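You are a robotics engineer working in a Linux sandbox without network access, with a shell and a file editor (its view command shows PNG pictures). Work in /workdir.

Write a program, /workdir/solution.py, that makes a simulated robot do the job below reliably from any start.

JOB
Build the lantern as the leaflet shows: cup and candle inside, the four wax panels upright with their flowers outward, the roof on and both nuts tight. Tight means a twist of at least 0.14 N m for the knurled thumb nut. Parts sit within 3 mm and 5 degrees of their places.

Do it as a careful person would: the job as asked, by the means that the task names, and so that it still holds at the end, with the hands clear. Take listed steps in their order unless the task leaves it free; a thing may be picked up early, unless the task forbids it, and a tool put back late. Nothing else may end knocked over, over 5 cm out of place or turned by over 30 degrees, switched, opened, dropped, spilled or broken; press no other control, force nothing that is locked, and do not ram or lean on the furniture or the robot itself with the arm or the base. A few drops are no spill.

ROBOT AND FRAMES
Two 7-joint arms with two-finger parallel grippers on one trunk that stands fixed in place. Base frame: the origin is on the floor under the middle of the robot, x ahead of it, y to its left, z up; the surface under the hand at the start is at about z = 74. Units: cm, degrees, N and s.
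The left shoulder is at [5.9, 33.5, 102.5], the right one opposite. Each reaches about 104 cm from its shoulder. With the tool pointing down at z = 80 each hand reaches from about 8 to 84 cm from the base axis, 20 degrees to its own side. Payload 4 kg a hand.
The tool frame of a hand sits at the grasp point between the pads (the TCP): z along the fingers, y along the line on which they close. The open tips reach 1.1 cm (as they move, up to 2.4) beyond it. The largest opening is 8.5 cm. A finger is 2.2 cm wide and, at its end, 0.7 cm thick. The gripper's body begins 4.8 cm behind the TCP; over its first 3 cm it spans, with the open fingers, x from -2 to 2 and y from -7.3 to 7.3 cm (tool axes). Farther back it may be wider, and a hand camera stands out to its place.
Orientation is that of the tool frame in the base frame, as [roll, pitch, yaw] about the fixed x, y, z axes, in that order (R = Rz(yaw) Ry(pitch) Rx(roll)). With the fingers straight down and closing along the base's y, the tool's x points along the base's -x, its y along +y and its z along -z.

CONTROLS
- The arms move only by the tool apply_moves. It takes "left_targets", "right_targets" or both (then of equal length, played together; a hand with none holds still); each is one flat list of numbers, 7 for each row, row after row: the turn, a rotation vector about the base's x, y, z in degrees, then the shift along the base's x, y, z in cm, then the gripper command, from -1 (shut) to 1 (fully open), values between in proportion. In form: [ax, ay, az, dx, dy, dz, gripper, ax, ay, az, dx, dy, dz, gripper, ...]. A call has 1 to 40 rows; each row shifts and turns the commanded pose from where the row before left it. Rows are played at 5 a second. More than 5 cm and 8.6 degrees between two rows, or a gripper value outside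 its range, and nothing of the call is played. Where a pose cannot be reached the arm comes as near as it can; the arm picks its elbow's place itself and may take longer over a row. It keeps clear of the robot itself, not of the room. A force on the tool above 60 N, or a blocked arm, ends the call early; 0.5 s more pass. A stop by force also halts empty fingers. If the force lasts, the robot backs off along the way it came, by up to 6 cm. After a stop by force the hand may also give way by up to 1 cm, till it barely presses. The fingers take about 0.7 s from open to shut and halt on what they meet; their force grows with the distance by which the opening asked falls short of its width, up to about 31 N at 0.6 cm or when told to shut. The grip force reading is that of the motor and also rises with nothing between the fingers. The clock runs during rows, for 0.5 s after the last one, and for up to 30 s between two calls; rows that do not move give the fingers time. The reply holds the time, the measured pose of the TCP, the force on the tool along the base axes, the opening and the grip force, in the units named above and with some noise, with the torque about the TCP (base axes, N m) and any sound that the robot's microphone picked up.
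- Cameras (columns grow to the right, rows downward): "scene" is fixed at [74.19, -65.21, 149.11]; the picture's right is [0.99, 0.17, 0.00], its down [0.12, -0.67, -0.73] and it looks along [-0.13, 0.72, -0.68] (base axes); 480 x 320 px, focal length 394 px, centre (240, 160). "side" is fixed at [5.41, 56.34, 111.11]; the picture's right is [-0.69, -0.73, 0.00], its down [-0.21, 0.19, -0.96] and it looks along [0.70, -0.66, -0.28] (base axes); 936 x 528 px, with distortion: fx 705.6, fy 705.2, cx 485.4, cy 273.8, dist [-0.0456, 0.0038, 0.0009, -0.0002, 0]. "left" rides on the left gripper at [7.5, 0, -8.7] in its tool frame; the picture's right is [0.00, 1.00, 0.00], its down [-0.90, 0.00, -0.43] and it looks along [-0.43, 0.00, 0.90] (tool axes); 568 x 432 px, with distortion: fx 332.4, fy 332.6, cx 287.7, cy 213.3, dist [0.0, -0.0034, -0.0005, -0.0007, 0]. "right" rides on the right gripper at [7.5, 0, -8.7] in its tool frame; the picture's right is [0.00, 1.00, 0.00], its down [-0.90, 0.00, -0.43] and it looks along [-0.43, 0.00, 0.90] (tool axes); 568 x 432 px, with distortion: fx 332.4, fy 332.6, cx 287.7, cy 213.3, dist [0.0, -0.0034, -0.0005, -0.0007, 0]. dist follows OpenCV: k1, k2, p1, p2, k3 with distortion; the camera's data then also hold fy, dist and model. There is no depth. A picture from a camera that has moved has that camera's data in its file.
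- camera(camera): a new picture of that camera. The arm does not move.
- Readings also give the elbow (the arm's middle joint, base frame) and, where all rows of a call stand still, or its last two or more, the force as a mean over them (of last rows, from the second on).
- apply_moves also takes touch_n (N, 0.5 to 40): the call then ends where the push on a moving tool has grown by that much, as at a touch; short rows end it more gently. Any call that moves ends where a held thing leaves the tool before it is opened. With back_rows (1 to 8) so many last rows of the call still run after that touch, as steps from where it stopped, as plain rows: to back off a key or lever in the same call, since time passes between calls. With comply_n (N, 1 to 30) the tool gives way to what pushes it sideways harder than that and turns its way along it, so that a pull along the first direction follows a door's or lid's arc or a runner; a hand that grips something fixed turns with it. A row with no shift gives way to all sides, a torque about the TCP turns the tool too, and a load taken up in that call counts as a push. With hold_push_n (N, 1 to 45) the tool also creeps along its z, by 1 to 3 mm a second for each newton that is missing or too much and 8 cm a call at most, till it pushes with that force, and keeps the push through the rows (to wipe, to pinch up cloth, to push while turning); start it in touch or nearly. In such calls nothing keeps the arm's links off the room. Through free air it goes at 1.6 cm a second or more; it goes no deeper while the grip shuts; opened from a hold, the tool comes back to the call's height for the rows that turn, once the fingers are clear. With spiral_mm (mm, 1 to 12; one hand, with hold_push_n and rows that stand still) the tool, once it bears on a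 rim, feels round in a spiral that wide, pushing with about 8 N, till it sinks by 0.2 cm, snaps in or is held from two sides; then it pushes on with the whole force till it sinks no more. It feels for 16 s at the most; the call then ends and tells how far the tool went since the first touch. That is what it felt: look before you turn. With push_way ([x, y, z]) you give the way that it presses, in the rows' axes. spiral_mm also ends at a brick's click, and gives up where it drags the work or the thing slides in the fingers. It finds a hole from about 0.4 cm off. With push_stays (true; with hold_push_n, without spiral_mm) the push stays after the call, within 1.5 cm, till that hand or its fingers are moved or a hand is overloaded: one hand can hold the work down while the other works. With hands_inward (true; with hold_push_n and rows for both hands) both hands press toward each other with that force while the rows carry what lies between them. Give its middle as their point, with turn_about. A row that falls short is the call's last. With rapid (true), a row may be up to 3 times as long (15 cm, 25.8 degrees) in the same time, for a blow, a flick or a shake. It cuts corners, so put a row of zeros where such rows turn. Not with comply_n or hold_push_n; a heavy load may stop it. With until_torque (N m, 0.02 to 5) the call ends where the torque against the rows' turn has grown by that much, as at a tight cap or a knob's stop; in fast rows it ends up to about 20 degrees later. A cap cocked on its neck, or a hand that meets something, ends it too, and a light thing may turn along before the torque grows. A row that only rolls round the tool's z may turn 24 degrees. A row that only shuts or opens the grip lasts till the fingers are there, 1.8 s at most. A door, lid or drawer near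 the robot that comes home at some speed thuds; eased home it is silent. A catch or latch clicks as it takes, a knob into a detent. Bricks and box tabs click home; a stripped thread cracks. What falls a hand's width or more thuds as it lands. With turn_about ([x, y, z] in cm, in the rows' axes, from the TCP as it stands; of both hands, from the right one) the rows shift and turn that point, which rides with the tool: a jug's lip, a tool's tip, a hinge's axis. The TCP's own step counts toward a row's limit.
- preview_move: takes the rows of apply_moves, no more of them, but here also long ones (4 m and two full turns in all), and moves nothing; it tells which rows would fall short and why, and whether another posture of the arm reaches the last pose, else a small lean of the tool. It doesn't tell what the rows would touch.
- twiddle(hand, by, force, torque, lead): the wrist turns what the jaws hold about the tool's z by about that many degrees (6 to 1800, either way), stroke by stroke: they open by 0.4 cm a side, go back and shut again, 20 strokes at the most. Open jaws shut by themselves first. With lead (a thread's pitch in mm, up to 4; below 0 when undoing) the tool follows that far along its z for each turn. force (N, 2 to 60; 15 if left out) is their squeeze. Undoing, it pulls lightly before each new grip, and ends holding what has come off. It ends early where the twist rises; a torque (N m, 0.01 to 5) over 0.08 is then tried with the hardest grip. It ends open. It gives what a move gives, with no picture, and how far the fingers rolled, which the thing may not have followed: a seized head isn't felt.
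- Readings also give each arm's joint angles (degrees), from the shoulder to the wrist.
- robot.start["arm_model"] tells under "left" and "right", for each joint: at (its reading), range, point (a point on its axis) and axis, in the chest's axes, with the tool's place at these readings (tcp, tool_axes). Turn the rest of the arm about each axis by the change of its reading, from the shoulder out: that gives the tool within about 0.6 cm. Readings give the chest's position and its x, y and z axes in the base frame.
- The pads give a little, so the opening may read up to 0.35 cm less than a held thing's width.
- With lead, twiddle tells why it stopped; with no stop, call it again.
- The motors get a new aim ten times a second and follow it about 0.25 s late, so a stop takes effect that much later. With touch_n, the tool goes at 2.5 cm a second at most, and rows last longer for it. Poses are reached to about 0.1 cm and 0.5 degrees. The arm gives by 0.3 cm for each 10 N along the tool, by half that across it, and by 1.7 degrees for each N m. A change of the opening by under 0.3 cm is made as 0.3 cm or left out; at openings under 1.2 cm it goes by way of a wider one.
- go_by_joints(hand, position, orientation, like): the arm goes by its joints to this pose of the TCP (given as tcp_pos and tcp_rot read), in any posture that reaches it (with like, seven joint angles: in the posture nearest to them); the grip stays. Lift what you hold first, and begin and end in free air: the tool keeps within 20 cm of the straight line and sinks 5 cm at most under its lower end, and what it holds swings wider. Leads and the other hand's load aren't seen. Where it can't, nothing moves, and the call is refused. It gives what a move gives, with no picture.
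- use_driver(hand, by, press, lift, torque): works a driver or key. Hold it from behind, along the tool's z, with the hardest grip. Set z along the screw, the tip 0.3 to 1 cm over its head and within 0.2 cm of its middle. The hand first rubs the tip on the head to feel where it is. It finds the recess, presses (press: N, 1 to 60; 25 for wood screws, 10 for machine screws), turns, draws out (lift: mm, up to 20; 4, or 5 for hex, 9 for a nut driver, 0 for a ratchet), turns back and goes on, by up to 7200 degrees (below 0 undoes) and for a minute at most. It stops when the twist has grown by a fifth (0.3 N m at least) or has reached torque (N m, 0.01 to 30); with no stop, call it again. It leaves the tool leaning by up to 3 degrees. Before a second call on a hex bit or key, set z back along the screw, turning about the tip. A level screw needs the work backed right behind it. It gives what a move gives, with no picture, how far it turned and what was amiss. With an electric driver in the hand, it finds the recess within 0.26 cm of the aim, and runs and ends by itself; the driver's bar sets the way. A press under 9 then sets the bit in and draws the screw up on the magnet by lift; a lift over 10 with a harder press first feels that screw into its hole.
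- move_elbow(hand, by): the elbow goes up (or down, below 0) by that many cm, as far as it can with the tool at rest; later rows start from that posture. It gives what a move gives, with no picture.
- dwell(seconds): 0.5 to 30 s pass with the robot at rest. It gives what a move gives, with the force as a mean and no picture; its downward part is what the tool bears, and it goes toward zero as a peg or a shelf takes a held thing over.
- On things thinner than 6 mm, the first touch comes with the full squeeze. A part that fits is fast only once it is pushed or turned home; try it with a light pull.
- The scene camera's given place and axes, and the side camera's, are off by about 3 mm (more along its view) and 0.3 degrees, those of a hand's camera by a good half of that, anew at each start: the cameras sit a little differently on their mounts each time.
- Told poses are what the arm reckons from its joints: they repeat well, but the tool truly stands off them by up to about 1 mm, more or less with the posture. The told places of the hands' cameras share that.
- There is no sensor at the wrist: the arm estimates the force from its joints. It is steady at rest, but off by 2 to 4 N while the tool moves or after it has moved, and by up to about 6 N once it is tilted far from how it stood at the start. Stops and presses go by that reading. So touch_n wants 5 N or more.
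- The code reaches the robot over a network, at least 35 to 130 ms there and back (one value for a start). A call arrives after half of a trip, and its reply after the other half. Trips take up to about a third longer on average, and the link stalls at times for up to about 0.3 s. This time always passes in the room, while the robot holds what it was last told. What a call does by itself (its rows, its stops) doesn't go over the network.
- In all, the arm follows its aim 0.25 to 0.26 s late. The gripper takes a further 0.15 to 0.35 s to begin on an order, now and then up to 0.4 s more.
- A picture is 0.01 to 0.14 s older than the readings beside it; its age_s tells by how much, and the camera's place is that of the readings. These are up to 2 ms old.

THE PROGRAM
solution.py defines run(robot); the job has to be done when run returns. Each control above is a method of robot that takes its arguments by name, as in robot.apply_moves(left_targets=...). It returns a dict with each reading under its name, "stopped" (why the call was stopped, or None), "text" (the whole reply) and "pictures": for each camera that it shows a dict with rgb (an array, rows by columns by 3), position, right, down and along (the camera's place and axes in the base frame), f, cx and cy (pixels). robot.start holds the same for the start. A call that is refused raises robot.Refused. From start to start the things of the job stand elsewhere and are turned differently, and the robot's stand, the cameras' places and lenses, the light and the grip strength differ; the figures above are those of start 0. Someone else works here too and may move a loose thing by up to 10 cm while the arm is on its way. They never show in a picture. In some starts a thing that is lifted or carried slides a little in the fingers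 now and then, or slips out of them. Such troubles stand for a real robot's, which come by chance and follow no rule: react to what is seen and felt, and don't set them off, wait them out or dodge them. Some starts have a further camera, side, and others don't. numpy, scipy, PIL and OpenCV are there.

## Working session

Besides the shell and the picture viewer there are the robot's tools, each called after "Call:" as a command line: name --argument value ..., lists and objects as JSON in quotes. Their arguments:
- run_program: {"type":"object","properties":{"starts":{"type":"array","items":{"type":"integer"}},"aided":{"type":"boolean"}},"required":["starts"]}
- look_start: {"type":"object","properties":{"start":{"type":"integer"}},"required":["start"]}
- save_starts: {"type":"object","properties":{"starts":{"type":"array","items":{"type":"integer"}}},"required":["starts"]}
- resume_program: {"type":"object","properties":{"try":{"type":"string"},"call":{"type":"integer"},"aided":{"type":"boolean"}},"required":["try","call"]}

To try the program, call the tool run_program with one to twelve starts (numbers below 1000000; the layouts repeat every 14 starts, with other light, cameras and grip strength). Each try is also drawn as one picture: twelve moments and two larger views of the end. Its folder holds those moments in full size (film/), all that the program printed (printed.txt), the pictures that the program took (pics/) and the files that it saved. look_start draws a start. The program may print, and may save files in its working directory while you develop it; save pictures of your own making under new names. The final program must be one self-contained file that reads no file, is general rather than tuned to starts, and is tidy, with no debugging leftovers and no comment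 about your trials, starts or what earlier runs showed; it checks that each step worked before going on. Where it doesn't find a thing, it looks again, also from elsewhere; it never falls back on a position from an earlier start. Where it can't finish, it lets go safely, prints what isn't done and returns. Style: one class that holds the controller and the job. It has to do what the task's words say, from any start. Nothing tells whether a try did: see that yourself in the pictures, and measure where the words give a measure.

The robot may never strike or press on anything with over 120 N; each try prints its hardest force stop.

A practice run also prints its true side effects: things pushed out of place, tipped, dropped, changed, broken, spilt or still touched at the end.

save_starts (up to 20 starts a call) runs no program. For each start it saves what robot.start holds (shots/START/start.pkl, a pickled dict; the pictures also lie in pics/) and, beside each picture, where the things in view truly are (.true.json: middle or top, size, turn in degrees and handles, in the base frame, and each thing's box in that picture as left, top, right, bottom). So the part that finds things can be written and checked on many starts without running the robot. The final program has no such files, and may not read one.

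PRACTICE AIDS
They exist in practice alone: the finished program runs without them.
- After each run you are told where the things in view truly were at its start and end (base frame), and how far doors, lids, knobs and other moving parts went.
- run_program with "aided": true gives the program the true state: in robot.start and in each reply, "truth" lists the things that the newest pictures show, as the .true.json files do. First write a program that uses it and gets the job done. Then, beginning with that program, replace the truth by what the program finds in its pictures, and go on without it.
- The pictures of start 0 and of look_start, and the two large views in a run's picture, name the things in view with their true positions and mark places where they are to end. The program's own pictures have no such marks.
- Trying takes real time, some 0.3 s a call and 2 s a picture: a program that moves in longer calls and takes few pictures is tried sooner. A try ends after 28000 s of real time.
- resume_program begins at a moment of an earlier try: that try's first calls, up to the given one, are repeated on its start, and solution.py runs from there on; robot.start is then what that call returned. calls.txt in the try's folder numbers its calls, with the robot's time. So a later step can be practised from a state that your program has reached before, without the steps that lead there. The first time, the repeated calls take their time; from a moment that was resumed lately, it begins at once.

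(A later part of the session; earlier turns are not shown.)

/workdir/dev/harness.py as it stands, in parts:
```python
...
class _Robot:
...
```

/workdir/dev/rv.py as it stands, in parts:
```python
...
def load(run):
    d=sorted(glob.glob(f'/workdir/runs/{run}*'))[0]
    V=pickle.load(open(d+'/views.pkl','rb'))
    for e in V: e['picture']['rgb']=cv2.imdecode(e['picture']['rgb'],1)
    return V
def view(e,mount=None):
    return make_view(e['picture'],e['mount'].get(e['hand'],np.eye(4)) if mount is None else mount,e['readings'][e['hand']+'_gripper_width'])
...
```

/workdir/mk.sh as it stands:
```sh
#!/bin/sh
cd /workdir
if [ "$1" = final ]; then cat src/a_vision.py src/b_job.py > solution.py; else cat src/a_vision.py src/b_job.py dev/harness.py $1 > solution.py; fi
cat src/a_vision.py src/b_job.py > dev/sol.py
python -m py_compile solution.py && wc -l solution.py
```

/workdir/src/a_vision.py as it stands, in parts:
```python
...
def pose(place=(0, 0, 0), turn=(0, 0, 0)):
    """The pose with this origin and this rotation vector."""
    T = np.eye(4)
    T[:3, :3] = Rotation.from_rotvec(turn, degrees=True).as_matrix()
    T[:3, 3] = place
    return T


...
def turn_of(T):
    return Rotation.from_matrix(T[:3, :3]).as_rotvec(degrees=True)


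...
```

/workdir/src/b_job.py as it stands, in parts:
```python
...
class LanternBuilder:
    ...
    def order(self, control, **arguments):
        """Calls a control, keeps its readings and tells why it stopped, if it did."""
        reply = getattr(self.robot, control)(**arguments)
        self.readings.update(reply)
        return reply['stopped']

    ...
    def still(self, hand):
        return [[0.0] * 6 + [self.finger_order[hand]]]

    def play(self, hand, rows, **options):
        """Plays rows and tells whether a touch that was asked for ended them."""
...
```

```bash
cd /workdir; cat > dev/lg.sh <<'E'
#!/bin/sh
# lg.sh RUNPREFIX  : compact log
sed -e 's/\(VIEW [0-9]*\) .*/\1/' -e 's/  */ /g' -e 's/, /,/g' /workdir/runs/$1*/log.txt
E
chmod +x dev/lg.sh; dev/lg.sh 010_start199 | sed -n '/> ready_frame/,$p' | head -32 | cut -c1-200; dev/lg.sh 010_start198 | sed -n '/> ready_frame/,$p' | grep -v "#.*apply.* J3,7 [-0-9.,]* *$" | head -90 | cut -c1-210
```

```text
 > ready_frame
 > shift frame fn
 > pick right frame <[58.61 -6.09 82.11] y31.3 t0.0>
 #14 apply r n11 t33.0 p[58.58,-6.0,89.47] r[-179.9,0.1,31.3] F[-1.5,-1.1,-1.5] w8.51 g0.1 J3,7 -9.4,-0.4 
 #15 apply r n1 t34.8 p[58.6,-6.01,89.46] r[-179.9,0.1,31.3] F[-1.5,-1.1,-1.6] w3.26 g0.1 J3,7 -9.4,-0.3 
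 #16 VIEW 4
 fit frame sup 0.93 n 297 d [0.16 0.02 0. ] r [0. 0. 0.67] -> <[60.25 -0.02 74. ] y122.0 t0.0>
 #17 apply r n2 t36.1 p[58.84,-6.05,87.88] r[-179.9,0.0,31.8] F[-1.4,-0.7,-0.2] w3.26 g0.1 J3,7 -9.4,0.2 
 #18 VIEW 5
 fit frame sup 0.90 n 326 d [ 0.02 -0.02 0. ] r [ 0. 0. -0.05] -> <[60.27 -0.04 74. ] y121.9 t0.0>
 #19 apply r n10 t39.0 p[58.84,-6.2,83.1] r[179.8,-0.1,32.1] F[-0.1,-0.9,0.0] w3.26 g0.0 J3,7 -8.9,-0.1 
 #20 apply r n1 t40.0 p[58.9,-6.12,82.64] r[179.8,-0.2,32.1] F[-0.4,-0.6,0.2] w3.26 g0.0 J3,7 -8.9,-0.2 
 #21 apply r n1 t40.9 p[58.87,-6.08,82.26] r[179.8,-0.2,32.1] F[-0.2,-1.2,0.2] w3.26 g0.1 J3,7 -8.9,-0.2 
 #22 apply r n1 t41.7 p[58.83,-6.18,82.12] r[-179.8,0.1,31.6] F[-1.2,-0.6,-0.3] w3.26 g0.1 J3,7 -8.9,-0.3 
 #23 apply r n1 t42.5 p[58.83,-6.07,82.09] r[-179.8,0.2,32.2] F[-1.5,-1.0,-0.1] w3.26 g0.1 J3,7 -9.0,0.1 
 #24 apply r n1 t43.4 p[58.81,-6.07,82.06] r[179.8,-0.1,31.6] F[-2.2,-1.0,-0.9] w3.26 g0.0 J3,7 -8.7,-0.7 
 #25 apply r n1 t44.8 p[58.76,-5.98,82.1] r[179.9,-0.2,31.7] F[-3.0,1.3,-0.4] w1.59 g25.7 J3,7 -8.8,-0.6 
 > set_down right <[58. -1. 74.] y121.3 t0.0> 1.50
 #26 apply r n4 t47.0 p[56.64,-7.17,83.65] r[179.4,0.4,31.1] F[0.5,-1.8,-10.2] w1.59 g26.3 J3,7 -8.5,-1.7 L<[58.09 -1.22 75.47] y121.3 t0.8>
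 #27 apply r n8 t48.3 p[56.6,-7.26,83.44] r[180.0,-0.3,31.2] F[-0.5,0.2,-8.8] w1.59 g25.6 J3,7 -8.9,-1.2 TOUCH L<[58.08 -1.18 75.36] y121.4 t0.1>
 ! set_down: something is in the way of the frame
 ! shift: something is in the way of the frame
 ! ready_frame: something is in the way of the frame
 > put_back right
 > set_down right <[60.27 -0.04 74. ] y121.9 t0.0> 12.00
 #28 apply r n8 t50.5 p[58.83,-6.16,93.99] r[179.4,-0.2,31.7] F[-1.4,0.5,-12.7] w1.59 g25.5 J3,7 -9.2,0.3 L<[60.29 -0.15 85.85] y121.9 t0.5>
 #29 apply r n29 t54.6 p[58.79,-6.2,86.33] r[-180.0,-0.4,31.6] F[-0.6,-1.6,-11.6] w1.59 g25.9 J3,7 -8.9,0.1 TOUCH L<[60.24 -0.11 78.25] y121.8 t0.2>
 ! set_down: something is in the way of the frame
 ! put_back: something is in the way of the frame
 > put_back right
 > set_down right <[60.27 -0.04 74. ] y121.9 t0.0> 12.00
 #30 apply r n7 t56.7 p[58.85,-6.11,94.03] r[-180.0,-0.1,31.7] F[-0.8,-0.7,-10.8] w1.59 g25.7 J3,7 -9.3,0.7 L<[60.26 -0.03 85.93] y121.9 t0.1>
 > ready_frame
 > calibrate left
 #15 VIEW 4
 #17 VIEW 5
 #19 VIEW 6
 mount sup 0.88 [-0.15 0.23 -0.43] [0.13 0.01 0.03] frame <[56.14 1.01 74. ] y135.1 t0.0>
 > calibrate right
 #22 VIEW 7
 #24 VIEW 8
 #26 VIEW 9
 mount sup 0.87 [ 0.01 0.03 -0.13] [ 0.3 0.12 -0.01] frame <[56.02 0.84 74. ] y135.2 t0.0>
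 > install ['cup']
 > pick left cup <[62.33 17.92 76.96] y-15.0 t0.0>
 #30 VIEW 10
 fit cup sup 0.86 n 106 d [ 0.15 0.16 -0. ] r [ 0. 0. -0.] -> <[62.49 18.08 74. ] y0.0 t0.0>
 #32 VIEW 11
 fit cup sup 0.86 n 111 d [-0.03 -0.02 -0. ] r [0. 0. 0.] -> <[62.45 18.06 74. ] y0.0 t0.0>
 > seat left frame <[0. 0. 0.9] y180.0 t0.0>
 #39 apply l n13 t84.7 p[56.03,0.79,87.62] r[-179.7,-0.1,-44.4] F[-2.7,1.3,0.6] w4.37 g21.9 J3,7 -8.8,6.9 L<[56.04 0.79 84.66] y-44.6 t0.2>
 #40 VIEW 12
 fit cup sup 0.74 n 84 d [ 0.02 0.18 -0.01] r [-0.31 -0.25 -0. ] -> <[56.06 0.97 84.65] y-44.6 t0.6>
 fit frame sup 0.84 n 228 d [0.09 0.21 0. ] r [ 0. 0. -0.19] -> <[56.11 1.04 74. ] y135.0 t0.0>
 #41 apply l n1 t85.6 p[56.13,0.96,87.44] r[-179.9,0.7,-44.9] F[-1.9,0.6,-0.2] w4.37 g22.5 J3,7 -8.9,7.6 L<[56.13 1.16 84.47] y-45.1 t0.3>
 #42 apply l n16 t89.4 p[56.09,0.71,79.69] r[-179.4,0.3,-44.9] F[-2.1,-0.4,-0.1] w4.37 g21.8 J3,7 -8.0,6.4 L<[56.12 0.91 76.72] y-45.1 t0.4>
 #43 apply l n1 t90.2 p[56.11,0.82,79.07] r[-179.9,0.7,-44.8] F[-2.1,1.1,1.2] w4.37 g22.0 J3,7 -8.2,6.7 L<[56.11 1.02 76.1 ] y-45.0 t0.3>
 #44 apply l n1 t91.0 p[56.08,0.84,78.8] r[-179.8,0.7,-44.9] F[-1.4,1.3,1.1] w4.37 g21.8 J3,7 -8.2,6.7 L<[56.08 1.04 75.83] y-45.1 t0.2>
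 #45 apply l n1 t91.8 p[56.11,0.82,78.71] r[-179.8,0.6,-44.9] F[-1.6,2.1,1.3] w4.37 g21.4 J3,7 -8.1,6.7 L<[56.12 1.02 75.74] y-45.1 t0.1>
 #46 apply l n12 t95.1 p[56.09,0.89,77.86] r[-179.8,0.2,-44.4] F[-1.1,0.9,0.2] w4.37 g21.7 J3,7 -8.0,6.2 TOUCH L<[56.11 1.08 74.89] y-44.6 t0.3>
 > let_go left cup
 #49 VIEW 13
 fit cup sup 0.90 n 68 d [ 0.06 -0.01 0. ] r [-0. 0. -0.] -> <[56.18 1.04 74.9 ] y-45.0 t0.0>
 > install ['candle']
 > pick right candle <[ 54.36 -14.96 78.67] y15.0 t0.0>
 #53 VIEW 14
 fit candle sup 0.93 n 84 d [-0.33 -0.22 0. ] r [-0. -0. 0.] -> <[ 54.02 -15.18 74. ] y0.0 t0.0>
 #55 VIEW 15
 fit candle sup 0.94 n 87 d [0.01 0.01 0. ] r [-0. -0. 0.] -> <[ 54.03 -15.18 74. ] y0.0 t0.0>
 > seat right frame <[0. 0. 1.1] y-90.0 t0.0>
 #63 apply r n12 t119.4 p[56.12,1.08,89.41] r[-179.9,0.1,45.0] F[0.5,-1.7,0.7] w3.53 g22.4 J3,7 -13.3,4.6 L<[56.12 1.09 84.73] y45.1 t0.1>
 #64 VIEW 16
 fit candle sup 0.88 n 106 d [-0.01 -0.11 0.05] r [-0.19 -0.17 0. ] -> <[56.11 0.98 84.78] y45.1 t0.2>
 fit frame sup 0.78 n 223 d [-0.13 -0.2 0. ] r [-0. 0. 0.2] -> <[55.98 0.84 74. ] y135.2 t0.0>
 #65 apply r n1 t120.4 p[56.04,0.92,89.03] r[-179.5,-0.3,45.0] F[0.2,-0.4,-1.0] w3.53 g21.3 J3,7 -13.5,4.8 L<[56.03 0.86 84.4 ] y45.1 t0.4>
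 #66 apply r n13 t123.6 p[56.03,0.85,83.0] r[180.0,0.0,45.0] F[1.2,-0.1,0.3] w3.53 g22.1 J3,7 -12.6,3.9 L<[56.03 0.75 78.37] y45.1 t0.3>
 #67 apply r n1 t124.3 p[55.92,0.87,82.43] r[-180.0,0.1,45.5] F[0.5,0.2,0.5] w3.53 g21.7 J3,7 -12.6,4.2 L<[55.92 0.76 77.8 ] y45.6 t0.3>
 #68 apply r n1 t125.1 p[56.07,0.99,82.33] r[-180.0,0.0,45.5] F[2.3,0.2,0.6] w3.53 g21.3 J3,7 -12.6,4.2 L<[56.07 0.89 77.7 ] y45.6 t0.3>
 #69 apply r n1 t125.9 p[55.93,0.94,82.05] r[-179.5,-0.3,45.0] F[1.7,0.5,1.2] w3.53 g22.4 J3,7 -12.7,4.0 L<[55.92 0.88 77.42] y45.1 t0.4>
 #70 apply r n1 t126.7 p[56.07,0.96,82.02] r[-179.7,0.5,45.0] F[1.4,-0.4,0.5] w3.53 g21.9 J3,7 -12.6,4.0 L<[56.03 0.85 77.39] y45.1 t0.5>
 #71 apply r n1 t127.5 p[55.94,0.85,81.97] r[-179.7,-0.1,45.0] F[1.3,-0.6,0.2] w3.53 g21.7 J3,7 -12.6,4.0 L<[55.93 0.77 77.34] y45.1 t0.1>
 #72 apply r n15 t131.1 p[56.01,1.0,79.82] r[-179.6,-0.2,45.0] F[0.4,-0.2,2.3] w3.53 g21.4 J3,7 -12.4,3.8 TOUCH L<[56. 0.93 75.19] y45.1 t0.2>
 > let_go right candle
 #75 VIEW 17
 fit candle sup 0.98 n 44 d [0.02 0.05 0. ] r [-0. -0. -0.] -> <[56. 0.89 75.1 ] y45.2 t0.0>
 > install ['panel 1','panel 2','panel 3','panel 4']
 > pick left panel 3 <[42.87 6.06 82.01] y-38.6 t0.0>
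 #79 VIEW 18
 fit panel sup 0.92 n 85 d [ 0.09 0.15 -0. ] r [-0. 0. 0.05] -> <[42.97 6.21 74.6 ] y-38.5 t0.0>
 #81 VIEW 19
 fit panel sup 0.91 n 115 d [-0.01 -0.01 -0. ] r [-0. 0. 0.22] -> <[42.96 6.2 74.6 ] y-38.3 t0.0>
 > seat left frame <[0. 4.4 1.4] y180.0 t0.0>
 #89 apply l n11 t154.9 p[52.9,-2.28,92.08] r[180.0,-0.3,-44.8] F[-1.2,2.2,-0.7] w0.48 g19.6 J3,7 -11.5,2.5 L<[52.85 -2.21 84.68] y-44.7 t0.1>
 #90 VIEW 20
 fit panel sup 0.98 n 90 d [ 0.04 0.12 -0.02] r [ 0.12 0.32 -0.06] -> <[52.9 -2.09 84.66] y-44.8 t0.4>
 fit frame sup 0.96 n 254 d [ 0.17 0.14 -0. ] r [ 0. -0. -0.15] -> <[56.15 0.98 74. ] y135.1 t0.0>
 #91 apply l n1 t155.9 p[53.05,-2.27,91.86] r[179.7,-0.8,-44.8] F[-1.4,1.1,-0.1] w0.48 g19.6 J3,7 -11.7,2.8 L<[53.06 -2.16 84.43] y-44.8 t0.3>
 #92 apply l n2 t156.8 p[52.57,-1.84,91.71] r[-179.6,-5.8,-45.2] F[-1.9,1.3,0.1] w0.48 g19.1 J3,7 -12.2,2.6 L<[53.11 -2.12 84.31] y-45.2 t5.1>
 #93 apply l n1 t157.7 p[52.67,-1.98,91.26] r[-179.9,-5.6,-44.8] F[-1.1,1.3,0.1] w0.48 g19.7 J3,7 -12.1,2.4 L<[53.16 -2.27 83.85] y-44.8 t4.9>
 #94 apply l n1 t158.5 p[52.62,-1.98,90.98] r[-179.8,-5.7,-44.9] F[-1.1,0.7,0.9] w0.48 g19.5 J3,7 -12.0,2.3 L<[53.13 -2.27 83.58] y-44.9 t5.0>
 #95 apply l n1 t159.3 p[52.67,-2.0,90.72] r[-179.8,-5.7,-44.9] F[-1.6,0.5,0.1] w0.48 g19.4 J3,7 -12.0,2.3 L<[53.18 -2.29 83.32] y-44.9 t5.0>
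 #96 apply l n5 t160.8 p[52.64,-1.91,90.09] r[-179.8,-5.7,-44.9] F[-1.6,0.5,0.2] w0.48 g19.6 J3,7 -11.9,2.3 L<[53.15 -2.2 82.69] y-44.9 t5.0>
 #97 apply l n15 t164.4 p[53.03,-2.33,88.74] r[179.8,-0.9,-44.9] F[-2.0,3.4,-0.5] w0.48 g19.8 J3,7 -11.4,2.5 L<[53.06 -2.22 81.31] y-44.9 t0.3>
 #98 apply l n22 t169.4 p[53.11,-2.35,82.81] r[-179.9,-0.5,-44.9] F[-3.0,0.3,7.3] w0.48 g19.8 J3,7 -10.6,1.7 L<[53.13 -2.17 75.39] y-44.9 t0.2>
 > let_go left panel 3
 #101 VIEW 21
 fit panel sup 0.98 n 101 d [ 0.05 -0.01 0. ] r [-0. 0. -0.] -> <[53.09 -2.15 75.4 ] y-44.9 t0.0>
 > install ['panel 1','panel 2','panel 4']
 > pick left panel 4 <[39.88 2.3 82.01] y-38.6 t0.0>
 #103 VIEW 22
 fit panel sup 0.84 n 91 d [ 0.12 0.16 -0. ] r [-0. 0. 0.44] -> <[40. 2.47 74.6 ] y-38.2 t0.0>
 #105 VIEW 23
 fit panel sup 0.83 n 84 d [-0.01 0.02 -0. ] r [-0. 0. -0.18] -> <[39.98 2.49 74.6 ] y-38.3 t0.0>
 > seat left frame <[-4.4 0. 1.4] y-90.0 t0.0>
 #113 apply l n18 t187.5 p[59.28,-2.08,92.05] r[-179.9,-0.5,45.2] F[-1.8,1.2,0.4] w0.48 g19.6 J3,7 10.3,-74.7 L<[59.32 -2.05 84.7 ] y45.0 t0.3>
 #114 VIEW 24
 fit panel sup 1.00 n 90 d [ 0.07 0.03 -0.01] r [ 0.15 -0.06 0.11] -> <[59.39 -2.02 84.69] y45.1 t0.5>
 fit frame sup 0.96 n 263 d [ 0. 0.02 -0. ] r [-0. -0. -0.03] -> <[56.15 1. 74. ] y135.0 t0.0>
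 #115 apply l n1 t188.5 p[59.17,-2.2,91.81] r[-179.9,0.5,45.1] F[-2.2,0.7,2.0] w0.48 g19.6 J3,7 9.8,-74.3 L<[59.19 -2.24 84.45] y45.0 t0.5>
 #116 apply l n2 t189.5 p[58.84,-2.49,91.69] r[-179.8,-5.4,45.2] F[-1.4,1.0,0.9] w0.48 g19.3 J3,7 12.6,-77.6 L<[59.39 -1.98 84.37] y45.1 t5.4>
 #117 apply l n1 t190.3 p[58.76,-2.54,91.15] r[-179.9,-5.3,45.2] F[-2.6,0.5,-0.4] w0.48 g19.0 J3,7 12.5,-77.6 L<[59.31 -2.05 83.82] y45.1 t5.3>
 #118 apply l n1 t191.0 p[58.92,-2.48,90.82] r[-179.5,-4.9,45.2] F[-2.7,0.8,-0.5] w0.48 g19.1 J3,7 12.3,-77.3 L<[59.39 -1.99 83.49] y45.1 t4.9>
```

```bash
cd /workdir; dev/lg.sh 010_start198 | sed -n '/install \[.roof/,$p' | sed 's/ J3,7 [-0-9.,]*//' | head -100 | cut -c1-190; cd dev; python - <<'E'
from rv import *
V=load('010_start198')
for i,e in enumerate(V):
    v=view(e); h=e['hand']; T=pose(e['readings'][h+'_tcp_pos']); T[:3,:3]=Rotation.from_euler('xyz',e['readings'][h+'_tcp_rot'],degrees=True).as_matrix()
    D=inv(T)@v.tool
    if 10<=i<30: print(i,np.round(D[:3,3],2),np.round(turn_of(D),2),end=' | ')
E
```

```text
 > install ['roof']
 > pick right roof <[70.61 -4.26 78.59] y-49.4 t0.0>
 #179 apply r n9 t288.6 p[70.6,-4.22,83.89] r[-180.0,-0.3,-49.3] F[1.8,0.3,0.4] w2.08 g0.1 
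 #180 apply r n1 t289.8 p[70.61,-4.22,83.91] r[-180.0,-0.3,-49.3] F[1.8,0.4,0.4] w5.0 g0.0 
 #181 VIEW 34
 fit roof sup 0.95 n 344 d [ 0.19 -0.03 0. ] r [-0. -0. 0.24] -> <[70.8 -4.3 74. ] y40.8 t0.0>
 #182 apply r n2 t290.9 p[70.81,-4.35,82.38] r[-179.9,0.1,-49.3] F[0.7,0.0,0.6] w5.0 g0.0 
 #183 VIEW 35
 fit roof sup 0.90 n 347 d [-0.02 0.04 0. ] r [-0. -0. -0.1] -> <[70.78 -4.26 74. ] y40.7 t0.0>
 #184 apply r n6 t292.9 p[70.77,-4.26,79.53] r[180.0,0.1,-49.2] F[-0.4,0.8,1.8] w5.0 g0.0 
 #185 apply r n1 t293.7 p[70.81,-4.26,79.07] r[-180.0,0.1,-49.3] F[0.5,0.6,-0.1] w5.0 g0.1 
 #186 apply r n1 t294.4 p[70.81,-4.24,78.76] r[-180.0,0.1,-49.2] F[1.1,-0.2,1.4] w5.0 g0.1 
 #187 apply r n1 t295.4 p[70.84,-4.24,78.61] r[-180.0,0.1,-49.2] F[1.2,-0.3,0.4] w5.0 g0.1 
 #188 apply r n1 t296.1 p[70.7,-4.18,78.67] r[179.8,-0.3,-49.7] F[0.3,0.0,-0.2] w5.0 g0.1 
 #189 apply r n1 t297.1 p[70.84,-4.3,78.55] r[179.8,-0.2,-49.2] F[0.7,0.5,0.4] w5.0 g0.0 
 #190 apply r n1 t298.7 p[70.84,-4.28,78.57] r[179.8,-0.2,-49.2] F[1.8,1.4,2.0] w3.28 g21.7 
 #191 apply r n3 t299.9 p[70.78,-4.32,81.43] r[179.8,-0.2,-49.2] F[0.5,0.1,-0.2] w3.28 g21.8 L<[70.75 -4.28 76.86] y40.7 t0.0>
 #192 VIEW 36
 fit roof sup 0.96 n 372 d [-0. -0.03 0.07] r [0.03 0.1 0.13] -> <[70.74 -4.31 76.93] y40.8 t0.1>
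 > seat right frame <[0. 0. 8.7] y0.0 t0.0>
 #193 apply r n18 t304.3 p[53.6,-1.54,90.59] r[180.0,-0.1,45.0] F[2.4,0.2,-0.2] w3.28 g21.8 L<[53.58 -1.57 86.09] y135.0 t0.2>
 #194 VIEW 37
 fit roof sup 0.90 n 354 d [-0.02 -0.17 -0.05] r [-0.09 -0.13 -0.11] -> <[53.55 -1.74 86.04] y134.9 t0.2>
 fit frame sup 0.84 n 158 d [0.03 0. 0. ] r [ 0. -0. -0.04] -> <[56.05 0.84 74. ] y135.2 t0.0>
 #195 apply r n2 t305.5 p[56.06,1.02,90.18] r[-179.9,-0.2,45.4] F[0.5,-1.2,-1.8] w3.28 g21.5 L<[56.02 0.83 85.63] y135.3 t0.1>
 #196 apply r n1 t306.3 p[56.17,1.02,89.91] r[-179.9,-0.2,45.4] F[1.1,-1.2,-1.1] w3.28 g22.2 L<[56.13 0.83 85.36] y135.3 t0.1>
 #197 apply r n1 t307.1 p[56.07,1.0,89.41] r[-179.9,-0.2,45.4] F[0.5,-0.1,-1.8] w3.28 g21.8 L<[56.03 0.81 84.86] y135.3 t0.1>
 #198 apply r n1 t307.8 p[56.15,1.0,89.02] r[-179.9,-0.2,45.4] F[-0.3,-1.2,-0.2] w3.28 g21.6 L<[56.11 0.81 84.47] y135.3 t0.1>
 #199 apply r n1 t308.6 p[56.11,1.11,88.89] r[-179.9,-0.2,45.4] F[-0.3,-0.6,-1.6] w3.28 g21.6 L<[56.07 0.92 84.34] y135.3 t0.1>
 #200 apply r n1 t309.4 p[56.03,0.96,88.89] r[179.8,-0.7,45.4] F[1.9,-0.7,-1.3] w3.28 g21.5 L<[56.03 0.78 84.34] y135.3 t0.5>
 #201 apply r n1 t310.2 p[56.08,1.08,88.78] r[-179.9,-0.2,44.9] F[1.0,-1.0,0.6] w3.28 g22.1 L<[56.03 0.89 84.23] y134.8 t0.1>
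 #202 apply r n14 t314.0 p[56.09,1.0,87.26] r[-180.0,-0.3,45.4] F[2.1,2.2,2.0] w3.28 g22.1 TOUCH L<[56.06 0.81 82.71] y135.3 t0.0>
 > let_go right roof
 #203 apply r n1 t315.1 p[56.09,0.99,87.26] r[-180.0,-0.3,45.4] F[1.8,2.5,1.1] w5.04 g0.0 
 #204 apply r n7 t317.1 p[56.07,0.96,92.53] r[-180.0,-0.3,45.4] F[1.0,0.8,-1.7] w5.04 g0.0 
 #205 VIEW 38
 fit roof sup 0.96 n 286 d [-0.04 -0.03 0. ] r [ 0. -0. 0.01] -> <[56.01 0.81 82.7 ] y135.2 t0.0>
 > install ['nut 1','nut 2']
 > pick left nut 1 <[59.75 26.66 76.89] y-0.0 t0.0>
 #206 apply r n18 t321.5 p[47.04,-33.43,103.98] r[-180.0,-0.1,0.1] F[1.0,0.4,0.6] w5.04 g0.1 
 #207 apply l n13 t324.7 p[59.72,26.68,81.13] r[179.9,-0.2,0.0] F[-0.6,1.8,0.7] w2.08 g0.1 
 #208 apply l n1 t325.8 p[59.72,26.68,81.13] r[179.9,-0.2,0.0] F[-0.7,1.9,0.8] w3.67 g0.0 
 #209 VIEW 39
 fit nut sup 1.00 n 56 d [-0.04 0.35 0. ] r [-0. 0. -0.] -> <[59.72 27.02 74. ] y-0.0 t0.0>
 #210 apply l n2 t326.9 p[59.74,27.09,79.58] r[179.9,-0.1,0.0] F[-1.1,0.3,0.7] w3.67 g0.2 
 #211 VIEW 40
 fit nut sup 0.95 n 57 d [-0. -0.01 0. ] r [-0. -0. -0.] -> <[59.71 27.01 74. ] y-0.0 t0.0>
 #212 apply l n4 t328.4 p[59.69,27.01,77.94] r[-179.8,0.3,0.1] F[-1.2,0.6,1.4] w3.67 g0.1 
 #213 apply l n1 t329.2 p[59.72,27.0,77.35] r[-179.8,0.3,0.1] F[-1.5,1.3,1.7] w3.67 g0.1 
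 #214 apply l n1 t330.1 p[59.69,26.98,77.06] r[179.9,-0.1,0.0] F[-1.5,1.2,0.2] w3.67 g0.1 
 #215 apply l n1 t330.9 p[59.75,26.99,76.94] r[180.0,-0.1,0.0] F[-1.4,1.1,0.1] w3.67 g0.1 
 #216 apply l n1 t331.7 p[59.75,26.98,76.94] r[180.0,-0.1,0.0] F[-1.5,1.2,0.1] w3.67 g0.2 
 #217 apply l n1 t332.5 p[59.65,27.05,76.79] r[180.0,-0.1,0.0] F[-2.1,2.3,0.3] w3.67 g0.1 
 #218 apply l n1 t333.9 p[59.65,27.05,76.81] r[179.9,-0.1,0.0] F[-2.3,2.4,0.1] w2.04 g21.5 
 > seat left frame <[4.6 4.6 9.6] y180.0 t0.0>
 #219 apply l n19 t338.2 p[49.44,0.83,88.89] r[-180.0,-0.1,-45.1] F[-1.0,1.6,-0.9] w2.04 g21.7 L<[49.49 0.79 86.08] y-45.1 t0.1>
 #220 VIEW 41
 fit nut sup 0.79 n 24 d [0. 0.15 0.05] r [0.05 0.03 0. ] -> <[49.49 0.94 86.13] y-45.1 t0.1>
 fit roof sup 0.75 n 419 d [0.07 0.18 0. ] r [-0. 0. 0.06] -> <[56.12 1.02 82.7 ] y135.3 t0.0>
 fit other sup 1.00 n 20 d [-0.02 0.03 0. ] r [-0. -0. -0.] -> <[49.6 1.02 74. ] y135.3 t0.0>
 #221 apply l n1 t339.2 p[49.59,0.87,88.45] r[-180.0,-0.1,-44.6] F[-2.3,2.5,0.2] w2.04 g21.5 L<[49.64 0.98 85.69] y-44.6 t0.1>
 #222 apply l n1 t340.0 p[49.56,0.92,88.06] r[-180.0,-0.1,-44.6] F[-1.8,1.3,0.8] w2.04 g22.6 L<[49.61 1.03 85.3 ] y-44.6 t0.1>
 #223 apply l n1 t340.8 p[49.58,0.95,87.55] r[-180.0,-0.1,-44.6] F[-1.9,0.8,0.1] w2.04 g21.4 L<[49.63 1.06 84.79] y-44.6 t0.1>
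 #224 apply l n1 t341.6 p[49.45,0.9,87.2] r[-180.0,-0.1,-44.6] F[-1.8,1.5,-0.1] w2.04 g21.4 L<[49.5 1.01 84.44] y-44.6 t0.1>
 #225 apply l n1 t342.3 p[49.57,0.94,87.11] r[179.3,-0.2,-45.1] F[-1.2,1.6,-0.5] w2.04 g22.1 L<[49.6 1.02 84.35] y-45.1 t0.6>
 #226 apply l n11 t345.0 p[49.54,0.89,86.42] r[179.9,-0.1,-44.6] F[-2.0,0.8,1.4] w2.04 g21.6 TOUCH L<[49.59 1. 83.66] y-44.6 t0.1>
 > tighten left nut 1
 #227 twidd l n0 t407.2 p[49.49,0.98,86.23] r[-179.7,0.8,124.9] F[-1.1,2.1,-0.6] w3.15 g0.0 
 TEXT fingers rolled: 910.0 | strokes: 6
 #228 twidd l n0 t478.8 p[49.51,0.95,85.9] r[-179.5,0.2,125.1] F[-1.7,1.4,0.7] w3.15 g0.1 
 TEXT fingers rolled: 900.0 | strokes: 6
 #229 twidd l n0 t550.9 p[49.49,1.0,85.85] r[-179.5,0.1,124.6] F[-1.3,1.9,0.7] w3.13 g0.1 
 TEXT fingers rolled: 720.0 | strokes: 7
 #230 twidd l n0 t634.5 p[49.37,1.09,85.97] r[179.7,0.3,-42.8] F[-0.6,2.0,1.1] w3.15 g0.1 
 TEXT fingers rolled: 488.0 | strokes: 9
 #231 twidd l n0 t704.3 p[49.53,1.18,86.14] r[179.6,-0.4,-134.3] F[-0.8,2.0,0.6] w3.19 g0.1 
 TEXT fingers rolled: 609.0 | strokes: 8
 < tighten False
 > let_go left nut 1
 #232 apply l n1 t705.4 p[49.53,1.18,86.14] r[179.6,-0.4,-134.3] F[-0.8,2.0,0.6] w3.67 g0.1 
 #233 apply l n6 t707.2 p[49.6,1.21,90.27] r[179.6,-0.4,-134.3] F[-1.1,0.1,1.3] w3.67 g0.0 
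 ! install: the nut 1 does not sit as it should
 > survey
 #234 apply l n25 t712.8 p[46.62,33.53,104.07] r[179.8,-0.1,0.0] F[-0.9,0.9,1.9] w3.67 g0.0 
 #235 apply l n1 t714.4 p[46.63,33.53,104.06] r[179.9,0.0,0.0] F[-1.0,0.9,1.9] w8.48 g0.1 
 #236 apply l n9 t716.7 p[51.83,13.91,105.94] r[179.9,-11.9,-22.9] F[-0.6,2.1,0.2] w8.48 g0.1 
 #237 VIEW 42
 #238 apply l n9 t719.2 p[72.38,11.87,106.04] r[-179.8,-25.1,-18.0] F[-1.7,1.7,0.8] w8.48 g0.1 
 #239 VIEW 43
 #240 apply l n13 t722.5 p[46.77,33.49,104.04] r[180.0,0.2,0.0] F[-1.0,0.3,1.8] w8.48 g0.1 
 #241 apply r n1 t723.9 p[47.04,-33.43,103.99] r[-180.0,-0.1,0.1] F[0.5,-0.8,0.2] w8.53 g0.0 
 #242 apply r n9 t726.2 p[54.27,-14.02,106.02] r[179.9,-11.8,22.0] F[1.4,0.5,-0.6] w8.53 g0.0 
 #243 VIEW 44
 #244 apply r n11 t729.1 p[79.45,-13.87,105.99] r[179.9,-25.2,15.2] F[0.6,0.0,0.5] w8.53 g0.2 
 #245 VIEW 45
 fit frame sup 0.66 n 335 d [-0.11 -0.11 -0. ] r [-0. -0. -1.] -> <[55.99 0.94 74. ] y134.3 t0.0>
 fit block sup 0.43 n 482 d [-0.05 -0.14 -0. ] r [-0. -0. 1.78] -> <[44.35 7.86 74. ] y141.8 t0.0>
 fit nut sup 0.76 n 147 d [ 0.19 0.05 -0. ] r [-0. 0. -0.] -> <[65.39 5.25 74. ] y-0.0 t0.0>
 #246 apply r n14 t733.4 p[47.13,-33.61,104.05] r[-179.8,-0.1,0.0] F[1.0,0.6,-1.0] w8.53 g0.1 
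 #247 apply l n14 t736.7 p[37.88,-2.15,105.97] r[-180.0,-5.0,-48.0] F[-1.3,0.3,1.8] w8.48 g0.1 
10 [ 0.11 -0.1   0.01] [-0.06  0.12 -0.02] | 11 [ 0.11 -0.07 -0.02] [-0.03  0.05 -0.06] | 12 [ 0.03 -0.13 -0.01] [-0.01  0.05 -0.07] | 13 [ 0.06 -0.14 -0.01] [ 0.06  0.1  -0.05] | 14 [ 0.03  0.11 -0.01] [-0.08  0.06 -0.02] | 15 [0.   0.1  0.02] [-0.1   0.02 -0.1 ] | 16 [-0.06  0.08  0.01] [-0.11  0.06 -0.03] | 17 [-0.03  0.08  0.01] [-0.07 -0.04 -0.04] | 18 [ 0.06 -0.12 -0.01] [ 0.01  0.11 -0.05] | 19 [ 0.07 -0.11 -0.01] [ 0.01  0.12 -0.05] | 20 [ 0.07 -0.12  0.01] [ 0.06  0.1  -0.06] | 21 [ 0.05 -0.12 -0.02] [ 0.01  0.02 -0.06] | 22 [ 0.07 -0.13 -0.01] [-0.04  0.03 -0.09] | 23 [ 0.07 -0.11 -0.  ] [-0.01  0.06 -0.02] | 24 [ 0.15  0.06 -0.01] [-0.12 -0.02 -0.02] | 25 [ 0.15  0.04 -0.03] [-0.09  0.06 -0.09] | 26 [-0.07 -0.04 -0.01] [-0.07 -0.04 -0.11] | 27 [-0.08 -0.05 -0.03] [-0.06 -0.07 -0.02] | 28 [-0.04  0.11  0.01] [-0.03  0.03 -0.06] | 29 [-0.03  0.09 -0.  ] [-0.13  0.01 -0.02] | 
```

```bash
cd /workdir; sed -n '224,233p' runs/010_start198/calls.txt; cat > dev/exp_tw.py <<'E'

def run(robot):
    b=_B[0]=LanternBuilder(_Robot(robot)); h='left'
    print(robot.start['text'][:900])
    def tq(): return b.readings[h+'_ft_torque'][2]
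    for k in range(5):
        b.finger_order[h]=-1; b.play(h,b.still(h)); out=[tq()]
        for i in range(10):
            b.play(h,[[0,0,-12,0,0,0,-1]]); out.append(tq())
        print(out,b.readings[h+'_gripper_force'],b.readings[h+'_joint angles'][6],b.readings[h+'_wrist_force'])
        b.finger_order[h]=-0.25; b.play(h,b.still(h)); b.play(h,[[0,0,24,0,0,0,-.25]]*5)
E
./mk.sh dev/exp_tw.py
```

```text
224 341.6 s apply_moves
225 342.3 s apply_moves
226 345.0 s apply_moves
227 407.2 s twiddle
228 478.8 s twiddle
229 550.9 s twiddle
230 634.5 s twiddle
231 704.3 s twiddle
232 705.4 s apply_moves
233 707.2 s apply_moves
1252 solution.py
```

Call:
resume_program --try "010_start198" --call 228 --aided true

```text
start 198: the program ran to its end; ended at 550 s after 65 calls; force stops 0; side effects: wl nut0 is still touched; picture: runs/011_start198/film.png
truly, at the start (base frame, cm): lantern frame middle [56.0, 0.9, 79.0], turned 135.0 degrees; candle cup middle [62.3, 18.0, 75.1], turned 93.0 degrees; votive candle middle [54.0, -15.1, 76.7], turned 150.0 degrees; flower wax panel middle [39.8, 2.4, 78.2], turned -39.0 degrees; flower wax panel middle [42.8, 6.2, 78.2], turned -39.0 degrees; flower wax panel middle [45.8, 9.9, 78.2], turned -39.0 degrees; flower wax panel middle [48.8, 13.7, 78.2], turned -39.0 degrees; lantern roof middle [70.8, -4.2, 76.3], turned -139.0 degrees; knurled thumb nut middle [59.5, 26.9, 74.8], turned 136.0 degrees; knurled thumb nut middle [65.1, 5.2, 74.8], turned 59.0 degrees; slotted panel block middle [44.3, 8.1, 75.0], turned -39.0 degrees
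truly, at the end (base frame, cm): lantern frame middle [55.6, 1.3, 79.0], turned 133.0 degrees; candle cup middle [55.6, 1.3, 76.0], turned 62.0 degrees; votive candle middle [55.6, 1.4, 77.8], turned 178.0 degrees; flower wax panel middle [58.6, -1.9, 79.0], turned 43.0 degrees; flower wax panel middle [52.4, -1.7, 79.0], turned -47.0 degrees; flower wax panel middle [52.6, 4.6, 79.0], turned -137.0 degrees; flower wax panel middle [58.8, 4.3, 79.0], turned 133.0 degrees; lantern roof middle [55.5, 1.3, 85.0], turned -47.0 degrees; knurled thumb nut middle [49.1, 1.5, 83.8], turned 65.0 degrees; knurled thumb nut middle [65.1, 5.2, 74.8], turned 59.0 degrees; slotted panel block middle [44.3, 8.0, 75.0], turned -38.0 degrees; lantern leaflet middle [89.9, 16.9, 87.3], turned -41.0 degrees
clock: 478.8
left_tcp_pos: [49.51, 0.95, 85.89]
left_tcp_rot: [-179.5, 0.2, 125.1]
left_wrist_force: [-1.7, 1.4, 0.7]
left_mean force: [-1.82, 1.32, 0.61]
left_ft_torque: [-0.05, -0.18, 0.2]
left_gripper_width: 3.15
left_gripper_force: 0.1
left_joint angles: [8.7, 53.5, -54.5, 80.7, 44.2, 68.2, 166.8]
left_elbow: [39.32, 28.7, 127.89]
right_tcp_pos: [47.06, -33.42, 103.99]
right_tcp_rot: [180.0, -0.1, 0.1]
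right_wrist_force: [2.3, 0.0, -0.7]
right_mean force: [2.28, 0.03, -0.61]
right_ft_torque: [-0.04, 0.38, -0.01]
right_gripper_width: 5.04
right_gripper_force: 0.1
right_joint angles: [-1.5, 14.7, -1.0, 90.5, 0.2, 74.7, 0.6]
right_elbow: [16.69, -33.79, 143.2]
chest position: [0.01, 0.02, 102.48]
chest axes: [[1.0, 0.0, 0.0], [0.0, 1.0, 0.0], [0.0, 0.0, 1.0]]
fingers rolled: 900.0
strokes: 6
[0.19, -0.11, 0.12, 0.06, 0.06, 0.07, 0.07, 0.06, 0.07, 0.09, 0.08] 22.1 175.5 [-8.1, 0.7, 1.2]
[0.06, 0.14, 0.0, 0.02, 0.15, 0.07, 0.03, 0.15, 0.06, 0.01, 0.14] 22.0 175.1 [-10.4, 1.7, 0.6]
[0.12, 0.13, 0.15, 0.06, 0.0, 0.12, 0.04, 0.25, 0.18, 0.12, 0.05] 22.0 175.1 [-8.4, -0.4, 0.7]
[0.0, 0.04, 0.16, 0.13, 0.02, -0.06, 0.03, 0.09, 0.3, 0.17, 0.01] 21.7 175.3 [-9.4, 0.6, 2.0]
[0.12, 0.11, 0.27, 0.2, 0.1, 0.19, 0.12, 0.26, -0.05, 0.2, 0.02] 22.0 175.2 [-7.5, 1.4, 0.5]
```

```bash
cd /workdir; cat > dev/exp_tw.py <<'E'

def run(robot):
    b=_B[0]=LanternBuilder(_Robot(robot)); h='left'
    def tq(): return b.readings[h+'_ft_torque'][2]
    def tr():
        r=robot.camera(camera='left'); t=r['truth']; t=t['things'] if isinstance(t,dict) else t
        return [(x['name'][-5:],x['centre'],x['yaw'],{k:v for k,v in x.items() if k not in('name','centre','yaw','size','tilt','foot_top_z','box')}) for x in t if ('nut' in x['name'] and x['centre'][2]>80) or 'frame' in x['name']]
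    print(tr())
    for k in range(5):
        b.finger_order[h]=-0.25; b.play(h,b.still(h)); b.play(h,[[0,0,24,0,0,0,-.25]]*6+b.still(h))
        b.finger_order[h]=-1; b.play(h,b.still(h)); out=[tq()]
        for i in range(9):
            b.play(h,[[0,0,-8,0,0,0,-1]]*2); out.append(tq())
        print(out,b.readings[h+'_gripper_force'],b.readings[h+'_joint angles'][6],b.readings[h+'_wrist_force'],tr())
E
./mk.sh dev/exp_tw.py
```

```text
1255 solution.py
```

Call:
resume_program --try "010_start198" --call 228 --aided true

```text
start 198: the program ran to its end; ended at 548 s after 66 calls; force stops 0; side effects: wl nut0 is still touched; picture: runs/012_start198/film.png
truly, at the start (base frame, cm): lantern frame middle [56.0, 0.9, 79.0], turned 135.0 degrees; candle cup middle [62.3, 18.0, 75.1], turned 93.0 degrees; votive candle middle [54.0, -15.1, 76.7], turned 150.0 degrees; flower wax panel middle [39.8, 2.4, 78.2], turned -39.0 degrees; flower wax panel middle [42.8, 6.2, 78.2], turned -39.0 degrees; flower wax panel middle [45.8, 9.9, 78.2], turned -39.0 degrees; flower wax panel middle [48.8, 13.7, 78.2], turned -39.0 degrees; lantern roof middle [70.8, -4.2, 76.3], turned -139.0 degrees; knurled thumb nut middle [59.5, 26.9, 74.8], turned 136.0 degrees; knurled thumb nut middle [65.1, 5.2, 74.8], turned 59.0 degrees; slotted panel block middle [44.3, 8.1, 75.0], turned -39.0 degrees
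truly, at the end (base frame, cm): lantern frame middle [56.0, 1.0, 79.0], turned 135.0 degrees; flower wax panel middle [59.1, -2.1, 79.0], turned 45.0 degrees; flower wax panel middle [52.9, -2.1, 79.0], turned -45.0 degrees; flower wax panel middle [52.9, 4.2, 79.0], turned -135.0 degrees; lantern roof middle [55.9, 0.9, 85.0], turned -45.0 degrees; knurled thumb nut middle [49.4, 1.0, 83.8], turned 65.0 degrees; knurled thumb nut middle [65.1, 5.2, 74.8], turned 59.0 degrees; slotted panel block middle [44.3, 8.0, 75.0], turned -38.0 degrees; lantern leaflet middle [89.9, 16.9, 87.3], turned -41.0 degrees
[('frame', [56.0, 1.0, 79.0], 135.0, {}), ('b nut', [49.5, 1.0, 83.9], 80.0, {})]
[0.15, -0.01, 0.18, 0.14, 0.02, -0.02, 0.01, -0.05, -0.09, 0.07] 22.1 174.9 [-5.2, 3.4, 0.7] [('frame', [56.0, 1.0, 79.0], 135.0, {}), ('b nut', [49.5, 1.0, 83.9], -68.0, {})]
[0.17, 0.07, 0.19, 0.12, 0.0, 0.16, 0.18, 0.07, 0.16, 0.07] 21.3 175.2 [-5.8, 3.5, 0.4] [('frame', [56.0, 1.0, 79.0], 135.0, {}), ('b nut', [49.5, 1.0, 83.9], 142.0, {})]
[0.12, 0.06, 0.1, 0.1, 0.21, 0.03, 0.16, 0.16, 0.27, 0.0] 21.6 175.6 [-4.3, 3.9, -0.9] [('frame', [56.0, 1.0, 79.0], 135.0, {}), ('b nut', [49.5, 1.0, 83.8], 68.0, {})]
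[0.1, 0.12, 0.01, 0.16, 0.05, 0.18, 0.02, 0.34, 0.16, -0.06] 21.5 175.1 [-2.2, 0.2, 1.1] [('frame', [55.9, 1.0, 79.0], 135.0, {}), ('b nut', [49.4, 1.0, 83.8], 66.0, {})]
[0.04, 0.19, 0.15, 0.16, -0.16, 0.22, 0.04, 0.22, 0.19, 0.07] 22.0 175.0 [-1.4, 2.1, -0.2] [('frame', [56.0, 1.0, 79.0], 135.0, {}), ('b nut', [49.4, 1.0, 83.8], 65.0, {})]
```

```bash
cd /workdir; cat > dev/exp_tw.py <<'E'

def run(robot):
    b=_B[0]=LanternBuilder(_Robot(robot)); h='left'
    def tr():
        r=robot.camera(camera='left'); t=r['truth']; t=t['things'] if isinstance(t,dict) else t
        return [x['yaw'] for x in t if ('nut' in x['name'] and x['centre'][2]>80) or 'frame' in x['name']]
    print(tr())
    for tq,f,by in ((0.05,8,600),(0.07,12,150),(0.10,15,150),(0.12,20,150),(0.14,20,150),(0.16,20,150),(0.18,20,150),(0.2,20,150),(0.22,30,150),(0.3,60,150)):
        s=b.order('twiddle',hand=h,by=float(by),force=float(f),torque=tq,lead=1.0)
        print(tq,f,b.readings['fingers rolled'],b.readings['strokes'],s,tr(),b.readings[h+'_tcp_pos'])
E
./mk.sh dev/exp_tw.py
```

```text
1251 solution.py
```

Call:
resume_program --try "010_start198" --call 228 --aided true

```text
start 198: the program ran to its end; ended at 644 s after 21 calls; force stops 0; side effects: none; picture: runs/013_start198/film.png
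truly, at the start (base frame, cm): lantern frame middle [56.0, 0.9, 79.0], turned 135.0 degrees; candle cup middle [62.3, 18.0, 75.1], turned 93.0 degrees; votive candle middle [54.0, -15.1, 76.7], turned 150.0 degrees; flower wax panel middle [39.8, 2.4, 78.2], turned -39.0 degrees; flower wax panel middle [42.8, 6.2, 78.2], turned -39.0 degrees; flower wax panel middle [45.8, 9.9, 78.2], turned -39.0 degrees; flower wax panel middle [48.8, 13.7, 78.2], turned -39.0 degrees; lantern roof middle [70.8, -4.2, 76.3], turned -139.0 degrees; knurled thumb nut middle [59.5, 26.9, 74.8], turned 136.0 degrees; knurled thumb nut middle [65.1, 5.2, 74.8], turned 59.0 degrees; slotted panel block middle [44.3, 8.1, 75.0], turned -39.0 degrees
truly, at the end (base frame, cm): lantern frame middle [55.9, 1.0, 79.0], turned 135.0 degrees; flower wax panel middle [59.0, -2.1, 79.0], turned 45.0 degrees; flower wax panel middle [52.8, -2.1, 79.0], turned -45.0 degrees; flower wax panel middle [52.8, 4.2, 79.0], turned -135.0 degrees; lantern roof middle [55.9, 0.9, 85.0], turned -45.0 degrees; knurled thumb nut middle [49.4, 1.0, 83.8], turned 64.0 degrees; knurled thumb nut middle [65.1, 5.2, 74.8], turned 59.0 degrees; slotted panel block middle [44.3, 8.0, 75.0], turned -38.0 degrees; lantern leaflet middle [89.9, 16.9, 87.3], turned -41.0 degrees
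[135.0, 80.0]
0.05 8 322.0 4 the twist at the wrist rose to the torque asked for [135.0, 89.0] [49.43, 1.01, 85.76]
0.07 12 2.0 2 the twist at the wrist rose to the torque asked for [135.0, 82.0] [49.42, 1.02, 85.78]
0.1 15 2.0 2 the twist at the wrist rose to the torque asked for [135.0, 77.0] [49.42, 1.03, 85.79]
0.12 20 2.0 2 the twist at the wrist rose to the torque asked for [135.0, 75.0] [49.4, 1.03, 85.78]
0.14 20 2.0 2 the twist at the wrist rose to the torque asked for [135.0, 70.0] [49.38, 1.03, 85.79]
0.16 20 2.0 2 the twist at the wrist rose to the torque asked for [135.0, 67.0] [49.4, 1.02, 85.8]
0.18 20 2.0 2 the twist at the wrist rose to the torque asked for [135.0, 66.0] [49.35, 1.03, 85.79]
0.2 20 2.0 2 the twist at the wrist rose to the torque asked for [135.0, 66.0] [49.35, 1.04, 85.8]
0.22 30 150.0 2 None [135.0, 65.0] [49.47, 0.98, 85.83]
0.3 60 150.0 3 None [135.0, 64.0] [49.46, 1.02, 85.88]
```

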